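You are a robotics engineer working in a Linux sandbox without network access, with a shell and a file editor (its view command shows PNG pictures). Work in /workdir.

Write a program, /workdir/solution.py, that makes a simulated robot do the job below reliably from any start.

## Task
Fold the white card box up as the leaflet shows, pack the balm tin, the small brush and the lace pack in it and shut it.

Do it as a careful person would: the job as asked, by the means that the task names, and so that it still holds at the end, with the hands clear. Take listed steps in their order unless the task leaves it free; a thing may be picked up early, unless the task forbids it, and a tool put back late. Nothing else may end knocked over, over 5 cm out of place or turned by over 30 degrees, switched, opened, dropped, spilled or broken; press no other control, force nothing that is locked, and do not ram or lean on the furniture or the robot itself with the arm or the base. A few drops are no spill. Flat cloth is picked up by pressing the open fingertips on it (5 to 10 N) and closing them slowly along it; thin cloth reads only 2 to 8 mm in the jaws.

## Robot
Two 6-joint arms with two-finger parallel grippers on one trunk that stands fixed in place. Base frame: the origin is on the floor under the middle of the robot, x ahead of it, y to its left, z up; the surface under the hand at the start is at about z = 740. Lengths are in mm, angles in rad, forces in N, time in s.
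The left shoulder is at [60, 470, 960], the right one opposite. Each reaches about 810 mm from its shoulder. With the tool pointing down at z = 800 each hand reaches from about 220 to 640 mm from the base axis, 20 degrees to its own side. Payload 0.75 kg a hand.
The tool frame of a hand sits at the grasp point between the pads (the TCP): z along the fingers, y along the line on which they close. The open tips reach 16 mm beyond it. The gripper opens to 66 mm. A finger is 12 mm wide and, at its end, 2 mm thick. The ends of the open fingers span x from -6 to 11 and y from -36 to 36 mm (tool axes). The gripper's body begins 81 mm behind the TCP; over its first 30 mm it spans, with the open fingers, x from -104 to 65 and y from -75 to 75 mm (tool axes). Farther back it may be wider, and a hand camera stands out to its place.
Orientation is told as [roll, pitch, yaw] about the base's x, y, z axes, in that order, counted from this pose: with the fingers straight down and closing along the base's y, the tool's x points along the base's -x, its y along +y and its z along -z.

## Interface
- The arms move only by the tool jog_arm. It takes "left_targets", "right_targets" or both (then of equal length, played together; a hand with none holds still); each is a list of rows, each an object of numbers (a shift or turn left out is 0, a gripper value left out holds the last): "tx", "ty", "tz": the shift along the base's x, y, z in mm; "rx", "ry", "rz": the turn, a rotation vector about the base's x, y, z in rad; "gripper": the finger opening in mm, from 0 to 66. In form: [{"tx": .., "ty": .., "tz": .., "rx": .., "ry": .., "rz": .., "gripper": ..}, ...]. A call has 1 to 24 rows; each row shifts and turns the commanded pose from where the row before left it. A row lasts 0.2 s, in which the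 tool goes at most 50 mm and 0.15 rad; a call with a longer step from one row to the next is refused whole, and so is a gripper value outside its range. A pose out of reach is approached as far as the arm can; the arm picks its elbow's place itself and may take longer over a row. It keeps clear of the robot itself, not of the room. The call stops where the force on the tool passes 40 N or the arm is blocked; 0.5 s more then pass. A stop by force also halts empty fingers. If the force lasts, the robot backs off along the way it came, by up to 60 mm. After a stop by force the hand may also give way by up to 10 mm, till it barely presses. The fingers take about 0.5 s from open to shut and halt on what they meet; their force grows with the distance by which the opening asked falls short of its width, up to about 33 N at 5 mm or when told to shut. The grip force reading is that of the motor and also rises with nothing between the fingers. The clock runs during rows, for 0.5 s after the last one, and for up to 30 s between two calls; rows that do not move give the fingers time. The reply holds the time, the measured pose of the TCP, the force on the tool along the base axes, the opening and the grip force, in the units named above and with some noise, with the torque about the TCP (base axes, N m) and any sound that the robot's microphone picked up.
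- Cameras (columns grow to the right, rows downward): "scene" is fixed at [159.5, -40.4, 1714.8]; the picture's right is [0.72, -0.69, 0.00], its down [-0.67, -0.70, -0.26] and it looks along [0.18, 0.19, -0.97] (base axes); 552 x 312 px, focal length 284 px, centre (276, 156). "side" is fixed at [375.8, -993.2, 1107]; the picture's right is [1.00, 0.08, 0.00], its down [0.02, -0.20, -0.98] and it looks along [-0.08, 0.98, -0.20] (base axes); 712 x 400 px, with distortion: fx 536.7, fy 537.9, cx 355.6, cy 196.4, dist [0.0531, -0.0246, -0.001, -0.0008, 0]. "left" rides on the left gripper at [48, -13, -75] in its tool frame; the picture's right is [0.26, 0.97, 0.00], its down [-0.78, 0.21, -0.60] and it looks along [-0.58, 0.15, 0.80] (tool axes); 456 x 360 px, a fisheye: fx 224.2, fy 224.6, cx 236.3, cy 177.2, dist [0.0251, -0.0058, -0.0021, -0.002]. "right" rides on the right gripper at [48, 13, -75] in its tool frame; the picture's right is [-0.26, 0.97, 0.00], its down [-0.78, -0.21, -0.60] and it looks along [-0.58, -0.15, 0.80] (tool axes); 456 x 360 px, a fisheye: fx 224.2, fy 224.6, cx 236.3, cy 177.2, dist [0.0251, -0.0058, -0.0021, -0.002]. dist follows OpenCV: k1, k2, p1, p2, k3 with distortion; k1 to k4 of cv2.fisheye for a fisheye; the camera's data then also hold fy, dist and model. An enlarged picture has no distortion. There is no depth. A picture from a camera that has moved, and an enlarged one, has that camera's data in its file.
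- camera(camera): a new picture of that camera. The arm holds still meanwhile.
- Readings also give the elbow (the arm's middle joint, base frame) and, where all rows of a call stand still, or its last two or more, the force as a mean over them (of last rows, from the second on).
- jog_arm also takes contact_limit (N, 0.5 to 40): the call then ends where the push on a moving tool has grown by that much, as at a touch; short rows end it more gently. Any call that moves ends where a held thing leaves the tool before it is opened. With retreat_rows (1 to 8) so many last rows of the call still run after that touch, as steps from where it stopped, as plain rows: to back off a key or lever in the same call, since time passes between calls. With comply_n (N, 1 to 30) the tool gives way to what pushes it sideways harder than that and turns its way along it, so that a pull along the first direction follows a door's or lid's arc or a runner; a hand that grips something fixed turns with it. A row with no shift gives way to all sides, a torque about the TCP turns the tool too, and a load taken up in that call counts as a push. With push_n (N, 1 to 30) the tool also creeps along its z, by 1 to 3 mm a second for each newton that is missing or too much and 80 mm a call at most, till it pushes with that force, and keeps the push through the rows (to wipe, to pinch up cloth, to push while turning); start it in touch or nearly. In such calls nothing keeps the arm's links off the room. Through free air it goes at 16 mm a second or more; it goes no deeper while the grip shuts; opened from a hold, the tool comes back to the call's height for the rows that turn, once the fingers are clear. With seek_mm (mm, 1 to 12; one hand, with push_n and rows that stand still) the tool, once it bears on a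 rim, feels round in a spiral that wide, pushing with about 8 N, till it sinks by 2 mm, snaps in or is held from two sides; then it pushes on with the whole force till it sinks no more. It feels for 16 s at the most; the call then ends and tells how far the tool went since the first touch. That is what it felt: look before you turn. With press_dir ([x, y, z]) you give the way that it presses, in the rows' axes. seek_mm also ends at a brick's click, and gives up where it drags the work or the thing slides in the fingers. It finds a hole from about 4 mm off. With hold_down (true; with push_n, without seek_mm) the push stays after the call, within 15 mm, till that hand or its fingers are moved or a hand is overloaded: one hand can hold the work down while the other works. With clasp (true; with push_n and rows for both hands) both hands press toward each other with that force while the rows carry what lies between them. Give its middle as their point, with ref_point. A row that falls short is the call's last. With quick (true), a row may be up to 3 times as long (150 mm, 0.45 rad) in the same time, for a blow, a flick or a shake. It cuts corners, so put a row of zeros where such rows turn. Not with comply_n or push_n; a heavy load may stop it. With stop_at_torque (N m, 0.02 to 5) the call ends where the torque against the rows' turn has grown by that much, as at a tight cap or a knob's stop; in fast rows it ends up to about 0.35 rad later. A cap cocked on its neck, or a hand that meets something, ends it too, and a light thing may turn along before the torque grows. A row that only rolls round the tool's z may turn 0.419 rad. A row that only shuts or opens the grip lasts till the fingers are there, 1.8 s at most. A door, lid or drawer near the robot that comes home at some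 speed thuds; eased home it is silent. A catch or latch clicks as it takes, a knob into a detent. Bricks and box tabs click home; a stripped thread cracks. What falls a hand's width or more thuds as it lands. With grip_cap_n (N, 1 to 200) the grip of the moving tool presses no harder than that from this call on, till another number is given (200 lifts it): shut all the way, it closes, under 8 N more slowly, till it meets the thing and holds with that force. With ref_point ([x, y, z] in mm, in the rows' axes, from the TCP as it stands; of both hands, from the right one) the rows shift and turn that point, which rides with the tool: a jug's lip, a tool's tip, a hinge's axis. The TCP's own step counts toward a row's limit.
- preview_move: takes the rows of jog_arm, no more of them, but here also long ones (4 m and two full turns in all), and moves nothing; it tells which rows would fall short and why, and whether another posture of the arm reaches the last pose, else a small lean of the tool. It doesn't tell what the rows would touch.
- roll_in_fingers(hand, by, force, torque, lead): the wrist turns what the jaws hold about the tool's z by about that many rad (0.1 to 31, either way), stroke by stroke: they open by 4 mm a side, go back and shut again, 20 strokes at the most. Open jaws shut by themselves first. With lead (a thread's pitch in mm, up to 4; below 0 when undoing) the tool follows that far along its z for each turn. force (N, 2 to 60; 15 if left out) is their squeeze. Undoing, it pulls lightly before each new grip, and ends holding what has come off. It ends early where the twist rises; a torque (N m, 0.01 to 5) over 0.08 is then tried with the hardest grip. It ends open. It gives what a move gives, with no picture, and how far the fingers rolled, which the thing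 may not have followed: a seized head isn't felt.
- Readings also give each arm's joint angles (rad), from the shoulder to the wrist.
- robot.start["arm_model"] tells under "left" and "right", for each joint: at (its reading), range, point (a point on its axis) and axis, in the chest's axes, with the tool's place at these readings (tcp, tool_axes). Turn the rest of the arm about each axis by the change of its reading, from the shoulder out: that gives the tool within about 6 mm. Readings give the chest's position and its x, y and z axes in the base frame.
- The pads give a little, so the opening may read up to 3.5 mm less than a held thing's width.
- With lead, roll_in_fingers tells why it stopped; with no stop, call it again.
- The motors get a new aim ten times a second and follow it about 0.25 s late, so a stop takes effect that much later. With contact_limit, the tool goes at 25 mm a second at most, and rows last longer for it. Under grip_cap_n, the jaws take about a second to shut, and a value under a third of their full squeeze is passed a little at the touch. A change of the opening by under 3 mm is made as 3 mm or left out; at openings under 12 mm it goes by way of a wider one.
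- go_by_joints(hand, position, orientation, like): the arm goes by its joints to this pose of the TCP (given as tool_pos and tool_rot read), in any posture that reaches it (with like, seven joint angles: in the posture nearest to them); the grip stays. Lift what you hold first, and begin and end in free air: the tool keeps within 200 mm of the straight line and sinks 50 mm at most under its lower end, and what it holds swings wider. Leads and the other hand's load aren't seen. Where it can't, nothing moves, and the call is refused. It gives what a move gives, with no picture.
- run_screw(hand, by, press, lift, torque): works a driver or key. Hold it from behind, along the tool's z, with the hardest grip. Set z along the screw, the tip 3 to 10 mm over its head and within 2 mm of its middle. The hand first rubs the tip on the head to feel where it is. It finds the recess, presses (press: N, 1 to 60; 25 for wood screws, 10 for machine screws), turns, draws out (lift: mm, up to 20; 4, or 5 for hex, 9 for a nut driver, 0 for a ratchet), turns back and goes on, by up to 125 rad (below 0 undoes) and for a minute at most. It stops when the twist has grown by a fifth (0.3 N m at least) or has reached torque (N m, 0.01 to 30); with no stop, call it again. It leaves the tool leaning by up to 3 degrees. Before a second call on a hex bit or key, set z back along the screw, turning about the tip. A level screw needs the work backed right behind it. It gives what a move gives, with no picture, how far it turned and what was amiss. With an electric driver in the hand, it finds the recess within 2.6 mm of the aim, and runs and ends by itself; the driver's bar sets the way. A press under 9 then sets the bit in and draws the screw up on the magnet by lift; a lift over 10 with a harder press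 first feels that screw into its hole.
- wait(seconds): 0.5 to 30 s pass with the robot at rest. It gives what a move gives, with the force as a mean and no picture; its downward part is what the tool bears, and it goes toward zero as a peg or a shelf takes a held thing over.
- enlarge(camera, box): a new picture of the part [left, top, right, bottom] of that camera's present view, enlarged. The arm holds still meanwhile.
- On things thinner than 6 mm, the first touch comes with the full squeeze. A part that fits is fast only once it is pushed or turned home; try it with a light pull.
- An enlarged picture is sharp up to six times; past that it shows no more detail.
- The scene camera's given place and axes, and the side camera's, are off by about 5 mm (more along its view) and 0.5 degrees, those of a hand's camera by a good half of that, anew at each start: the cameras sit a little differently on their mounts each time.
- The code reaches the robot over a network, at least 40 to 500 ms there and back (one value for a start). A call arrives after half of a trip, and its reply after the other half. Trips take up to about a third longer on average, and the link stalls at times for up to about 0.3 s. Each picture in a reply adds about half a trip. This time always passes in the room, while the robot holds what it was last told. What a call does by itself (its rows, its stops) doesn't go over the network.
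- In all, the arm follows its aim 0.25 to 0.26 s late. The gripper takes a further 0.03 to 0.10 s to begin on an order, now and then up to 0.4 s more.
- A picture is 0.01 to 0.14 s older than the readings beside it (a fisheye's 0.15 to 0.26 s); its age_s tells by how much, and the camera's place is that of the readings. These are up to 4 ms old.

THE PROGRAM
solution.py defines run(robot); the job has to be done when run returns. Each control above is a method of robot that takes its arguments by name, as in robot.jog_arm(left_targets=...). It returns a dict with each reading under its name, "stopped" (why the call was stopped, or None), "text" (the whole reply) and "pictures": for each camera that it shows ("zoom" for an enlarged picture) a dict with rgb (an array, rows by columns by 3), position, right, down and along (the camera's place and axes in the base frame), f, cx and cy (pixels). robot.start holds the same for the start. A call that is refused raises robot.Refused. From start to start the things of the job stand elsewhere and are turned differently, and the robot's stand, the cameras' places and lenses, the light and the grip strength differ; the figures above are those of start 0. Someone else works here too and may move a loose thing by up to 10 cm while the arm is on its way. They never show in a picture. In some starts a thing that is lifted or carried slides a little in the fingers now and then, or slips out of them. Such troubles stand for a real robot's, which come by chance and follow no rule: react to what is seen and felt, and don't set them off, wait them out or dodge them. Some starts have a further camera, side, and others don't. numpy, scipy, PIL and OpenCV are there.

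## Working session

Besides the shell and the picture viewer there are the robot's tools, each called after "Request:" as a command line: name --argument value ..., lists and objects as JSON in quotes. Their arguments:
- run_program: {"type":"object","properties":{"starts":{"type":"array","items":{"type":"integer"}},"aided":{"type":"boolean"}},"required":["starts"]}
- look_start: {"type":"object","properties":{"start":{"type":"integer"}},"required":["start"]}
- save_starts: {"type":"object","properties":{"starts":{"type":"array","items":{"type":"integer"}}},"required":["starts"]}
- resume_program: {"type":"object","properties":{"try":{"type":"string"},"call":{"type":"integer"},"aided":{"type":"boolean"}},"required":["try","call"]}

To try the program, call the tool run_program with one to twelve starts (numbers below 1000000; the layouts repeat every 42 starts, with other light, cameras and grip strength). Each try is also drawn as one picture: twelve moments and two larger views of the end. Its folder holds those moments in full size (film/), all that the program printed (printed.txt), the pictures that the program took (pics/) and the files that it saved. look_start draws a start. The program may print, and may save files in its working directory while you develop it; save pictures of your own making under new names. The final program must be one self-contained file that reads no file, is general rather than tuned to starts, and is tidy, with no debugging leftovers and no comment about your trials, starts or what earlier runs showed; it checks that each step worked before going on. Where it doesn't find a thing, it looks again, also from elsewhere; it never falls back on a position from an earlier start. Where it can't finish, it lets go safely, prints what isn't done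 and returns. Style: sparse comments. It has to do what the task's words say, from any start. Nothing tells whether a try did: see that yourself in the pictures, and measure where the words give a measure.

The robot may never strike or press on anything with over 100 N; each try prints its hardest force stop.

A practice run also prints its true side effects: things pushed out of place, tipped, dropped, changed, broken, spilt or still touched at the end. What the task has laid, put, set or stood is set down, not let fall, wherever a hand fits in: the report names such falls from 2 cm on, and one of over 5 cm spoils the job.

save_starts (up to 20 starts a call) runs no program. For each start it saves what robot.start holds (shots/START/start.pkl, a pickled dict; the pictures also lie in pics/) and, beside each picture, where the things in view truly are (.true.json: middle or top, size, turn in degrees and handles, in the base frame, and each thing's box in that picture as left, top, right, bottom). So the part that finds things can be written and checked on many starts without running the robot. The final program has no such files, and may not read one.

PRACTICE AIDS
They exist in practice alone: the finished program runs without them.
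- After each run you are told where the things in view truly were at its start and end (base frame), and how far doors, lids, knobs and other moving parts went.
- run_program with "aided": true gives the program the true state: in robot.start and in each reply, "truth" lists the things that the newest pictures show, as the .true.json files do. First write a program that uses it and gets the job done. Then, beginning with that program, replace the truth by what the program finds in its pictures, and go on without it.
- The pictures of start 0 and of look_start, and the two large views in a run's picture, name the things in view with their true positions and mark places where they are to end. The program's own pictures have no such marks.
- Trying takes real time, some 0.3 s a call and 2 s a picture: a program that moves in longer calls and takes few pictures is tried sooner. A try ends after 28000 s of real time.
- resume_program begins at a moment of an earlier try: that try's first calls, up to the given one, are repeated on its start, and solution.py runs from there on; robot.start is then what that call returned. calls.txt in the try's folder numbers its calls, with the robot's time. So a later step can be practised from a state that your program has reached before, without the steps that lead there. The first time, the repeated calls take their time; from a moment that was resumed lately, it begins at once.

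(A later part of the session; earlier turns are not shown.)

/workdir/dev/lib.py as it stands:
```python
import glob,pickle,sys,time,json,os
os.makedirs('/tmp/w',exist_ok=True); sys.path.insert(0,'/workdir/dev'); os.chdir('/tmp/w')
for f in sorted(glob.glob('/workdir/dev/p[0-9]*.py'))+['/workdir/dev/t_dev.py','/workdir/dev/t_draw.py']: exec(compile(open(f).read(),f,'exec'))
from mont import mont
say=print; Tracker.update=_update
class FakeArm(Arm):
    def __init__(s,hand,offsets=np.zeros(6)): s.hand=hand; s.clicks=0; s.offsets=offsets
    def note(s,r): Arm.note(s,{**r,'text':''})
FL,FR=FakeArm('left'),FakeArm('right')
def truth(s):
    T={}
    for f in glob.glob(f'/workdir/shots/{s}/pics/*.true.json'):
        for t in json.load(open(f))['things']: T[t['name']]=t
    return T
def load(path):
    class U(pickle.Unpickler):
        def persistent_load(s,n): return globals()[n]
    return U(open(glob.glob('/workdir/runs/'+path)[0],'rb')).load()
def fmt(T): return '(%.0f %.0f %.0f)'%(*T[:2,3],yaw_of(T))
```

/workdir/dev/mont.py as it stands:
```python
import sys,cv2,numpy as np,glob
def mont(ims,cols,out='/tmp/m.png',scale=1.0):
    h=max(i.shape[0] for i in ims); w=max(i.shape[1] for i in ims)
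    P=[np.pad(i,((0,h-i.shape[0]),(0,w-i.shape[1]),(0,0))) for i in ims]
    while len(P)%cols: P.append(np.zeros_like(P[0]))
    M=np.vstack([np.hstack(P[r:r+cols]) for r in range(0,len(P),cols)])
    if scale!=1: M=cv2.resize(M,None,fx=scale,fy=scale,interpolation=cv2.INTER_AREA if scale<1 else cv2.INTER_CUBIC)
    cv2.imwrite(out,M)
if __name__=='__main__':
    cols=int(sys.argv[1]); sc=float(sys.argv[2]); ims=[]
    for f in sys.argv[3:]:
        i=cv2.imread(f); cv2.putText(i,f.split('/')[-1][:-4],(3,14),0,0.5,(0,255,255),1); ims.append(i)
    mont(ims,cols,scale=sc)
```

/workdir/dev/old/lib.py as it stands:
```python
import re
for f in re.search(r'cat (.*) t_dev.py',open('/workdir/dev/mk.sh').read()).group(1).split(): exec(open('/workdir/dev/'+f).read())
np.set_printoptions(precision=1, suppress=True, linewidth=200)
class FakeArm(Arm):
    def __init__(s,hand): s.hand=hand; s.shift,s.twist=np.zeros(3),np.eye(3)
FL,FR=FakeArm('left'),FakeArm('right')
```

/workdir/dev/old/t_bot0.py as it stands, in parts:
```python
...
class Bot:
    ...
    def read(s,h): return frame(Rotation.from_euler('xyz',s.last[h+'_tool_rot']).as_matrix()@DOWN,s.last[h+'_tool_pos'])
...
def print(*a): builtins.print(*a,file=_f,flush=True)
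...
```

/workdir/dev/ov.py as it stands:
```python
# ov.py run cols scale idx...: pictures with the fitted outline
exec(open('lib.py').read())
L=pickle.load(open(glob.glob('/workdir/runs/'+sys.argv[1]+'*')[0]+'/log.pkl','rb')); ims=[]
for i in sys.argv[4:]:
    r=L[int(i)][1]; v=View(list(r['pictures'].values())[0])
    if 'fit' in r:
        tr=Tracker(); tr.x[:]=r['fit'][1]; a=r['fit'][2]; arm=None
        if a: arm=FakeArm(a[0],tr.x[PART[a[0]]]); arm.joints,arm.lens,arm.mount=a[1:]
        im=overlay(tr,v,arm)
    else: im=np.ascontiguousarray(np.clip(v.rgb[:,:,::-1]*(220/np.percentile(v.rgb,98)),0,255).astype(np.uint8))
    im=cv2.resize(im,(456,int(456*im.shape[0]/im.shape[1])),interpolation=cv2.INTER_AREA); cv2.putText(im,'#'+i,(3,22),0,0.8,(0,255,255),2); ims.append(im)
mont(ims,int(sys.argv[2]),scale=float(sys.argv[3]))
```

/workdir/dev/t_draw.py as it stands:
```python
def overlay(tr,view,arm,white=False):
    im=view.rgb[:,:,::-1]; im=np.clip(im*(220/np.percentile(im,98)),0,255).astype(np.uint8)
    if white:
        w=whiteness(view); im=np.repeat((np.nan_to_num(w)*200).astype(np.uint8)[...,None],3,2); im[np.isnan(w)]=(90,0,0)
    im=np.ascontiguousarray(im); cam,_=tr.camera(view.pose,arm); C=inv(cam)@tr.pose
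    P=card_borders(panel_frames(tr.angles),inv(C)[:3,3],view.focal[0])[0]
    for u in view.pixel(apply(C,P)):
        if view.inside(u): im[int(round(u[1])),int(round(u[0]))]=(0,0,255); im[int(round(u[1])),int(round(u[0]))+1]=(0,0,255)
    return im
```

```bash
cd /workdir/dev; cat tips.py | head -20; python3 tips.py 055_start3 left 1760 1786 mark_packed.pkl | cut -c1-150; python3 tips.py 055_start3 right 1768 1788 mark_packed.pkl | cut -c1-150; grep -A12 -E "pinned" ../runs/055_start21/out.txt | cut -c1-150; python3 ov.py 055_start3 2 1.5 1767 1774 1782 1797
```

```text
# tips.py run hand i0 i1: both fingertips in the last fitted box frame
exec(open('lib.py').read())
L=pickle.load(open(glob.glob(f'/workdir/runs/{sys.argv[1]}')[0]+'/log.pkl','rb')); h=sys.argv[2]; tr=Tracker(); a=FakeArm(h,tr.x[PART[h]])
if len(sys.argv)>5: tr.x[:]=load(sys.argv[5])['job'].box.x
for i,(n,r) in enumerate(L[:int(sys.argv[4])+1]):
    if 'fit' in r: tr.x[:]=r['fit'][1]
    if i<int(sys.argv[3]): continue
    if 'fit' in r: print(i,'look',fmt(tr.pose),'true',fmt(r['true']['pose']))
    if h+'_targets' in r['kw']:
        a.note(r); T=inv(tr.pose)@a.pose; p=sorted([apply(T,s*a.width/2*EY) for s in (-1,1)],key=lambda p:p[0]+p[1]*0.9)
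        print(i,'%2d'%len(r['kw'][h+'_targets']),'%.0f %.0f %.1f | %.0f %.0f %.1f'%(*p[0],*p[1]),'w%.0f g%.0f'%(a.width,a.squeeze),'F%.0f %.0f %.0f'%tuple(tr.pose[:3,:3].T@a.force),(r['stopped'] or '')[24:50])
#1603 pinned [  1.3 -66.5  50.7] w0.0 g26 Fz13 |  | 360 26 741 -6 0
#1615 unpinned [-1.7 52.7 51.6] w55.0 g0 Fz5 | back=90 lid=64 bearR=90 | 359 23 741 -6 0
#1621 tucked [  2.7 -49.4  84.8] w0.0 g25 Fz4 | back=85 lid=72 flap=102 | 361 22 741 -6 0
#1629 left [ -4.6 -88.5  99.9] w0.0 g26 Fz-4 | lid=80 flap=93 | 357 8 741 -6 0
#1644 look s ok 137/217 err -3 5 0 fearR 80/90?1 fearL 80/90?2
#1647 lid seen 91 ?0.8 back=88 lid=95 flap=85 | 357 7 741 -7 0
END front=90 top=78 inner=101 back=88 lid=95 flap=85 sideR=90 fearR=90 bearR=90 wingR=88 sideL=90 fearL=90 bearL=90 wingL=93 | 357 7 741 -7 0 [-31.   Traceback (most recent call last):
  File "/workdir/dev/tips.py", line 4, in <module>
    if len(sys.argv)>5: tr.x[:]=load(sys.argv[5])['job'].box.x
                                ~~~~^^^^^^^^^^^^^
  File "<string>", line 18, in load
IndexError: list index out of range
Traceback (most recent call last):
  File "/workdir/dev/tips.py", line 4, in <module>
    if len(sys.argv)>5: tr.x[:]=load(sys.argv[5])['job'].box.x
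                                ~~~~^^^^^^^^^^^^^
  File "<string>", line 18, in load
IndexError: list index out of range
Traceback (most recent call last):
  File "/workdir/dev/ov.py", line 5, in <module>
    r=L[int(i)][1]; v=View(list(r['pictures'].values())[0])
                           ~~~~~~~~~~~~~~~~~~~~~~~~~~~~^^^
IndexError: list index out of range
```

```bash
cd /workdir/dev; python3 tips.py 055_start3 left 1760 1786 | cut -c1-150; python3 tips.py 055_start3 right 1768 1788 | cut -c1-150; echo; python3 tips.py 055_start21 left 1620 1634 | cut -c1-150;  python3 tips.py 055_start21 right 1618 1634 | cut -c1-150; python3 ov.py 055_start3 2 1.5 1767 1774 1782 1802
```

```text
1760  6 2 73 126.9 | 1 108 85.1 w54 g0 F-4 4 3 
1761  3 4 56 101.7 | 4 91 60.4 w54 g0 F-3 7 4 
1762  3 2 45 89.7 | 2 82 49.7 w55 g0 F-4 5 4 
1763  3 1 39 79.3 | 0 78 41.4 w55 g2 F-3 5 6 
1764  3 0 33 70.2 | 0 74 34.2 w55 g1 F-1 4 5 
1765  1 -0 32 69.0 | -0 74 33.5 w55 g1 F-0 2 3 
1776  1 -2 33 65.7 | -2 75 31.6 w55 g0 F-4 9 6 
1778  1 -1 31 64.6 | -1 75 32.3 w55 g0 F-4 7 5 
1780  1 -0 28 63.4 | -0 73 32.2 w55 g1 F-5 8 6 
1783  1 1 22 63.2 | 1 70 35.2 w55 g2 F-6 8 16 
1784  1 1 22 63.5 | 2 70 35.5 w56 g3 F-7 9 22 
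1768  2 1 -69 123.9 | 1 -69 123.9 w0 g24 F-4 -4 3 
1769  1 2 -68 119.9 | 2 -68 119.9 w0 g24 F-1 -3 2 
1770  1 2 -69 118.8 | 2 -69 118.8 w0 g24 F1 0 3 
1771 11 0 -57 80.9 | 0 -57 80.9 w0 g24 F-3 -9 3 
1772  1 5 -53 82.5 | 5 -53 82.5 w0 g24 F-3 -9 5 
1773  1 1 -50 83.1 | 1 -50 83.1 w0 g25 F-2 -8 0 
1775  2 0 -48 80.6 | 0 -48 80.6 w0 g24 F1 -4 4 
1777  3 -4 -52 67.8 | -4 -52 67.8 w0 g24 F0 -2 3 
1779  3 -2 -56 55.3 | -2 -56 55.3 w0 g24 F-1 -3 2 
1781  3 -4 -88 102.1 | -4 -88 102.1 w0 g25 F2 4 -4 
1785  3 26 -56 87.2 | 26 -56 87.2 w0 g24 F-4 -19 18 
1786  1 33 -57 87.3 | 33 -57 87.3 w0 g24 F4 2 1 hand): the force on the to
1787  2 31 -56 87.2 | 31 -56 87.2 w0 g24 F3 -14 20 
1788  1 26 -52 87.0 | 26 -52 87.0 w0 g24 F-1 -1 3 hand): the force on the to

1623  1 0 32 66.0 | -0 75 31.5 w55 g1 F-2 7 5 
1625  1 0 30 63.0 | -0 75 30.3 w55 g1 F0 4 2 
1627  1 -1 30 61.2 | -1 75 30.2 w55 g0 F-3 5 2 
1630  1 -0 26 57.8 | -0 74 30.3 w55 g1 F-5 4 6 
1631  1 -0 25 55.2 | 1 73 28.2 w55 g1 F-5 4 8 
1618 11 3 -56 83.9 | 3 -56 83.9 w0 g26 F-4 -10 4 
1619  1 4 -52 84.5 | 4 -52 84.5 w0 g26 F-4 -11 4 
1620  1 3 -49 84.8 | 3 -49 84.8 w0 g25 F-2 -9 4 
1622  3 1 -48 77.1 | 1 -48 77.1 w0 g26 F1 -2 3 
1624  3 -3 -53 67.2 | -3 -53 67.2 w0 g26 F1 -1 4 
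1626  3 -3 -55 56.9 | -3 -55 56.9 w0 g26 F-0 -1 3 
1628  3 -5 -88 99.9 | -5 -88 99.9 w0 g26 F4 4 -4 
1632  3 -1 -46 78.0 | -1 -46 78.0 w0 g26 F-5 -7 1 
1633  1 2 -44 69.6 | 2 -44 69.6 w0 g26 F-5 -8 2 
1634  3 1 -40 59.8 | 1 -40 59.8 w0 g26 F-1 -2 6 
```

View /tmp/m.png

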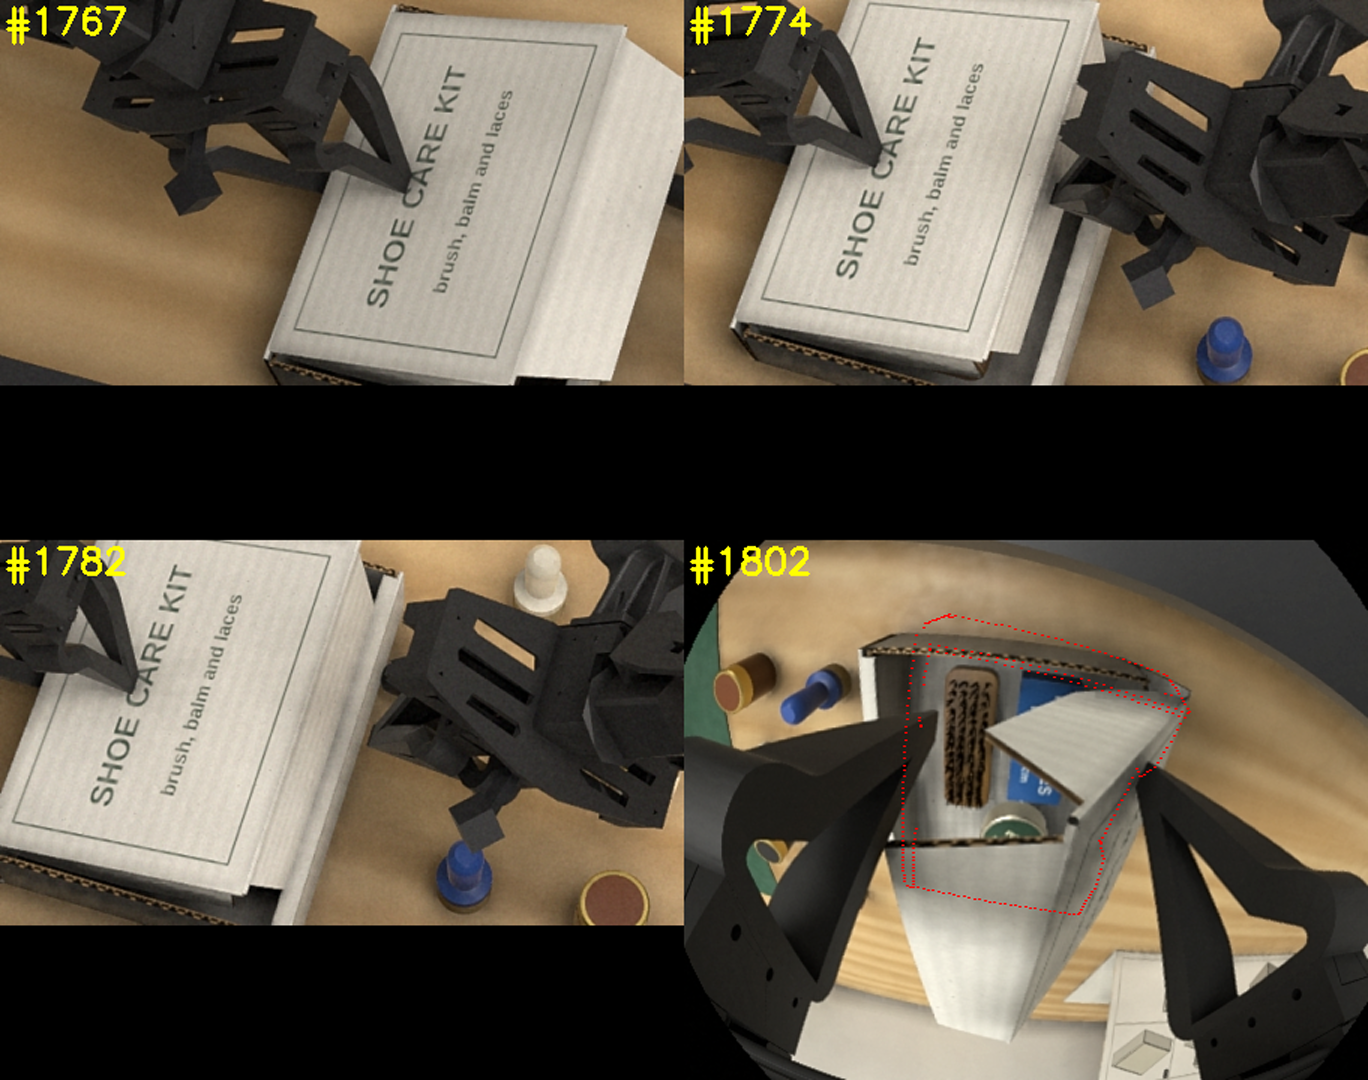

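```bash
cd /workdir/runs; ls -l --time-style=full-iso 055_start*/mark_*.pkl 055_start*/out.txt | awk '{print substr($7,1,8), $9}' | sed 's/055_start//; s/mark_//; s/.pkl//' | sort | tr '\n' ' ' | cut -c1-2200; echo; grep -v -E "look [lrs] ok|MARK|held thing" 055_start8/out.txt | cut -c1-170; nproc; du -sh /workdir/runs; df -h /workdir | tail -1
```

```text
09:03:11 21/cal 09:03:13 8/cal 09:03:17 1/cal 09:03:19 6/cal 09:03:42 16/cal 09:03:59 3/cal 09:05:55 16/out.txt 09:05:58 21/room 09:06:55 3/room 09:07:14 8/room 09:07:21 1/room 09:07:41 6/room 09:09:23 21/sideL 09:10:48 1/sideL 09:11:19 8/sideL 09:13:31 6/sideL 09:18:40 3/sideR 09:19:17 21/sideR 09:19:54 1/sideR 09:21:41 8/out.txt 09:22:12 6/sideR 09:22:52 21/wingL 09:24:00 1/wingL 09:24:38 6/wingL 09:26:21 3/sideL 09:26:32 21/wingR 09:28:47 21/flap 09:28:59 1/wingR 09:29:37 6/wingR 09:29:55 3/wingL 09:30:53 1/flap 09:31:38 6/flap 09:32:13 21/inner 09:33:10 3/wingR 09:33:54 6/inner 09:34:01 1/inner 09:34:10 21/fearR 09:35:09 3/flap 09:35:39 21/fearL 09:35:49 6/fearR 09:35:51 1/fearR 09:37:19 1/fearL 09:37:22 6/fearL 09:37:45 21/bearL 09:38:52 6/bearL 09:38:56 1/bearL 09:39:08 3/inner 09:39:23 21/bearR 09:39:38 21/ears 09:40:38 6/bearR 09:40:46 1/bearR 09:40:50 6/ears 09:40:58 1/ears 09:41:05 3/fearR 09:42:34 21/front 09:42:34 3/fearL 09:43:20 6/front 09:43:43 21/stood 09:44:10 3/bearL 09:45:06 6/stood 09:45:56 3/bearR 09:46:11 3/ears 09:46:30 6/out.txt 09:46:33 21/packed 09:47:29 1/front 09:48:48 21/out.txt 09:49:23 1/stood 09:50:04 3/front 09:51:55 3/stood 09:52:29 1/out.txt 09:56:38 3/packed 10:00:58 3/out.txt 

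sideL #153 -0 0 18 26 32 59 77 83 #309 f1 p0.0 (373 205 13) (426 198 14)
#328 STOP 1 (left hand): the force on the tool 
#570 shift (348 187 7) (365 165 -9) 2.7
#654 shift (317 183 -12) (350 165 -9) 2.8
sideR #313 0 -0 4 22 30 30 30 28 28 28 28 27 34 34 39 39 61 #697 f1 p0.0 (427 198 14) (332 169 -10)
#697 STUCK the panel sideR doesn't stay up
END sideR=61 sideL=82 fearL=-5 bearL=-5 | 331 168 741 -10 0 [ 257.7 -275.4    7.5] [ 324.1 -375.4    8.5] [ 346.3 -299.4    8.5]
2
4.3G	/workdir/runs
/dev/vda        252G  5.9G   76G   8% /
```

```bash
cd /workdir/dev; python3 - <<'EOF'
exec(open('lib.py').read())
L=pickle.load(open('/workdir/runs/055_start8/log.pkl','rb'))
print([(i,round(r['true']['ang']['sideR']),r['true']['tb'][:2],r['true']['tb'][3]) for i,(n,r) in enumerate(L) if 'fit' in r and i>310])
EOF
python3 tips.py 055_start8 left 372 425 | cut -c1-110
```

```text
[(313, 0, (428.0, 199.0), 15.0), (334, 0, (414.0, 198.0), 14.0), (356, 3, (399.0, 194.0), 12.0), (377, 20, (397.0, 193.0), 11.0), (399, 28, (390.0, 192.0), 10.0), (427, 28, (385.0, 191.0), 9.0), (458, 28, (379.0, 189.0), 9.0), (488, 26, (371.0, 188.0), 8.0), (516, 26, (363.0, 187.0), 8.0), (541, 26, (354.0, 186.0), 8.0), (570, 25, (349.0, 185.0), 7.0), (574, 25, (349.0, 185.0), 7.0), (581, 25, (363.0, 166.0), -9.0), (584, 25, (363.0, 166.0), -9.0), (611, 34, (349.0, 171.0), -10.0), (633, 33, (333.0, 176.0), -11.0), (654, 39, (316.0, 181.0), -12.0), (658, 39, (316.0, 181.0), -12.0), (667, 38, (349.0, 162.0), -9.0), (671, 38, (349.0, 162.0), -9.0), (697, 61, (331.0, 168.0), -10.0)]
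372  7 97 -5 4.4 | 129 -4 32.2 w42 g20 F-2 5 19 
373  6 92 -5 1.5 | 154 -6 21.7 w65 g0 F-1 4 9 
374  3 74 2 55.7 | 139 3 54.4 w66 g0 F-9 5 1 
375  6 5 60 103.3 | 71 60 102.3 w66 g0 F7 -6 -2 
376  1 3 60 99.5 | 69 60 99.6 w66 g0 F8 -6 -3 
377 look (395 193 11) true (397 193 11)
378  5 76 -2 54.7 | 142 -2 55.8 w66 g0 F1 -1 2 
379  2 75 -0 6.1 | 141 0 8.1 w66 g0 F1 -1 3 
380  1 75 0 2.5 | 141 0 4.7 w66 g0 F1 -1 3 
381  1 75 0 1.0 | 141 0 3.2 w66 g0 F1 0 7 
382  1 75 0 0.9 | 141 0 3.1 w66 g0 F-6 5 13 
383  1 75 0 0.8 | 141 0 3.0 w66 g0 F-7 5 14 
384  1 75 0 0.8 | 141 0 3.0 w66 g0 F-7 5 15 
385  1 75 0 0.7 | 141 0 3.0 w66 g0 F-6 3 16 
386  1 75 0 0.7 | 141 -0 3.0 w66 g0 F-3 3 18 
387  1 77 -1 0.6 | 140 -1 3.1 w63 g6 F0 1 19 
388  2 77 -1 0.7 | 138 -1 10.3 w62 g10 F-2 2 20 
389  2 78 -1 1.2 | 136 -2 18.0 w60 g6 F-2 1 21 
390  2 80 -2 1.0 | 131 -2 23.1 w55 g4 F-2 1 19 
391  2 83 -2 1.4 | 126 -1 27.2 w50 g2 F2 -2 16 
392  2 87 -1 2.2 | 121 -1 29.6 w44 g3 F3 -2 0 and): the held thing left 
393  1 89 -3 5.1 | 120 -3 31.1 w41 g4 F0 -0 3 
394  1 90 -3 5.6 | 120 -3 31.3 w40 g10 F0 -1 8 
395  7 85 0 5.6 | 147 1 24.2 w64 g0 F-7 7 2 
396  3 78 -1 65.3 | 142 -1 65.4 w64 g0 F-7 6 0 
397  6 6 60 103.0 | 70 60 101.5 w64 g0 F8 -6 -2 
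398  1 3 59 99.9 | 67 59 100.0 w64 g0 F7 -6 -2 
399 look (389 192 10) true (390 192 10)
400  5 75 -2 59.8 | 139 -2 61.2 w64 g0 F1 0 4 
401  2 74 2 7.2 | 139 2 9.2 w64 g0 F2 -1 3 
402  1 73 1 4.9 | 137 2 7.0 w64 g0 F2 -3 2 
403  1 72 1 4.9 | 136 1 7.0 w64 g0 F-3 2 2 
404  1 71 0 4.3 | 136 0 6.6 w64 g0 F-2 2 -1 
405  1 71 -1 4.7 | 135 -0 6.9 w64 g0 F-3 4 3 
406  1 71 -0 1.1 | 136 -0 3.5 w64 g0 F-3 3 3 
407  1 71 -1 1.0 | 136 -1 3.4 w65 g1 F-8 7 10 
408  1 71 -1 0.9 | 136 -1 3.5 w65 g1 F-6 6 12 
409  1 72 -1 0.9 | 137 -1 3.5 w65 g1 F-6 4 13 
410  1 72 -1 0.9 | 137 -1 3.5 w65 g2 F-7 6 15 
411  1 72 -1 0.8 | 137 -1 3.4 w65 g2 F-8 8 16 
412  1 72 -1 0.9 | 137 -2 3.5 w66 g2 F-7 7 16 
413  1 72 -1 0.8 | 138 -2 3.4 w66 g2 F-10 9 18 
414  1 74 -2 0.6 | 137 -3 3.6 w63 g8 F-2 3 19 
415  2 76 -3 0.7 | 135 -4 10.4 w59 g5 F-1 2 19 
416  2 77 -4 1.1 | 131 -3 17.1 w56 g4 F-2 1 19 
417  2 80 -4 1.3 | 127 -4 23.0 w52 g0 F1 1 12 
418  2 81 -4 1.1 | 119 -4 24.4 w45 g0 F-1 2 17 
419  2 82 -4 1.3 | 111 -4 24.3 w37 g0 F-2 3 17 
420  1 83 -4 1.5 | 105 -4 19.9 w29 g0 F-1 3 17 
421  1 85 -4 1.2 | 101 -4 14.5 w21 g0 F-1 4 19 
422  1 86 -5 1.3 | 95 -5 9.0 w12 g0 F-1 3 20 
423  1 86 -5 1.2 | 95 -5 9.3 w12 g0 F-2 3 22 
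424 12 81 -5 1.3 | 143 -5 18.4 w64 g0 F-1 3 10 
425  3 63 4 52.1 | 129 3 50.2 w66 g0 F-7 6 1 
```

```bash
cd /workdir/dev; python3 - <<'EOF'
exec(open('lib.py').read())
ims=[]
for run,idx in (('055_start1',(1752,1753,1757)),('055_start6',(1591,1592,1596))):
    L=pickle.load(open(f'/workdir/runs/{run}/log.pkl','rb'))
    for i in idx:
        im=list(L[i][1]['pictures'].values())[0]['rgb'][:,:,::-1]; ims.append(cv2.resize(im,(456,int(456*im.shape[0]/im.shape[1])))[:260])
mont(ims,3)
EOF
```

```text
(no output)
```

View /tmp/m.png

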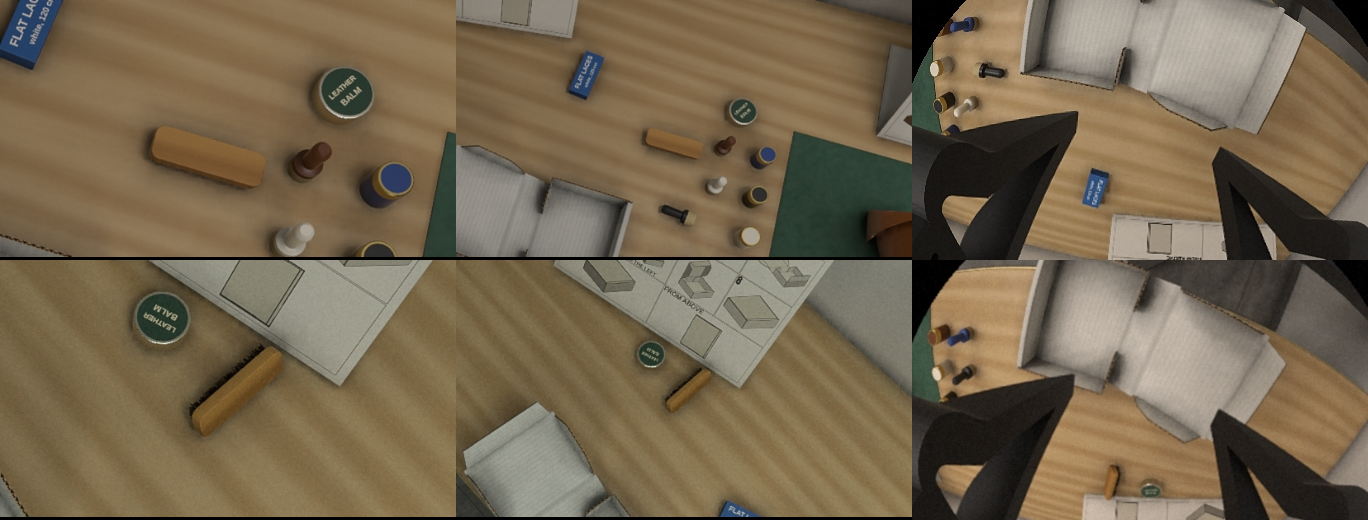

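```bash
cd /workdir/dev; python3 - <<'EOF'
exec(open('lib.py').read())
from collections import defaultdict
D=defaultdict(list)
for s in range(40):
    T=truth(s); k=[(n,t) for n,t in T.items() if 'dauber' in n or 'jar' in n]
    off={'blue cream dauber':(0,0),'black cream dauber':(75,0),'white cream dauber':(150,0),'brown cream jar':(0,-70),'white cream jar':(75,-70),'black cream jar':(150,-70)}
    c=[tuple(np.array(t['centre'][:2])-off[n]) for n,t in k if n in off]
    D[tuple(map(int,c[0])) if c else None].append(s)
for k in sorted(D,key=str): print(k,D[k])
T=truth(1); print({n:(t['size'],t['centre']) for n,t in T.items() if 'box' not in n})
for p in sorted(glob.glob('/workdir/runs/0[45][56]_*/mark_cal.pkl')): j=load(p[14:])['job']; print(p[14:-13],j.bench.front,j.bench.end,end='; ')
EOF
```

```text
(270, -185) [20]
(270, -235) [8, 31, 35]
(320, -185) [1, 5]
(320, -285) [7, 10, 13, 23, 25, 27, 32, 34]
(370, -185) [4]
(370, -235) [16, 17, 29, 36, 39]
(370, -285) [24, 26, 30]
(420, -185) [6]
(420, -285) [28, 37]
None [0, 2, 3, 9, 11, 12, 14, 15, 18, 19, 21, 22, 33, 38]
{'balm tin': ([52.0, 52.0, 20.0], [288.0, 50.0, 750.0]), 'small brush': ([100.0, 32.0, 20.0], [399.0, 11.0, 750.0]), 'lace pack': ([85.0, 36.0, 19.0], [598.0, 92.0, 749.0]), 'blue cream dauber': ([26.0, 26.0, 58.0], [320.0, -185.0, 769.0]), 'black cream dauber': ([26.0, 26.0, 58.0], [395.0, -185.0, 769.0]), 'white cream dauber': ([26.0, 26.0, 58.0], [470.0, -185.0, 769.0]), 'brown cream jar': ([33.0, 33.0, 40.0], [320.0, -255.0, 760.0]), 'white cream jar': ([33.0, 33.0, 40.0], [395.0, -255.0, 760.0])}Traceback (most recent call last):
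  File "<stdin>", line 11, in <module>
  File "<string>", line 18, in load
EOFError: Ran out of input
```

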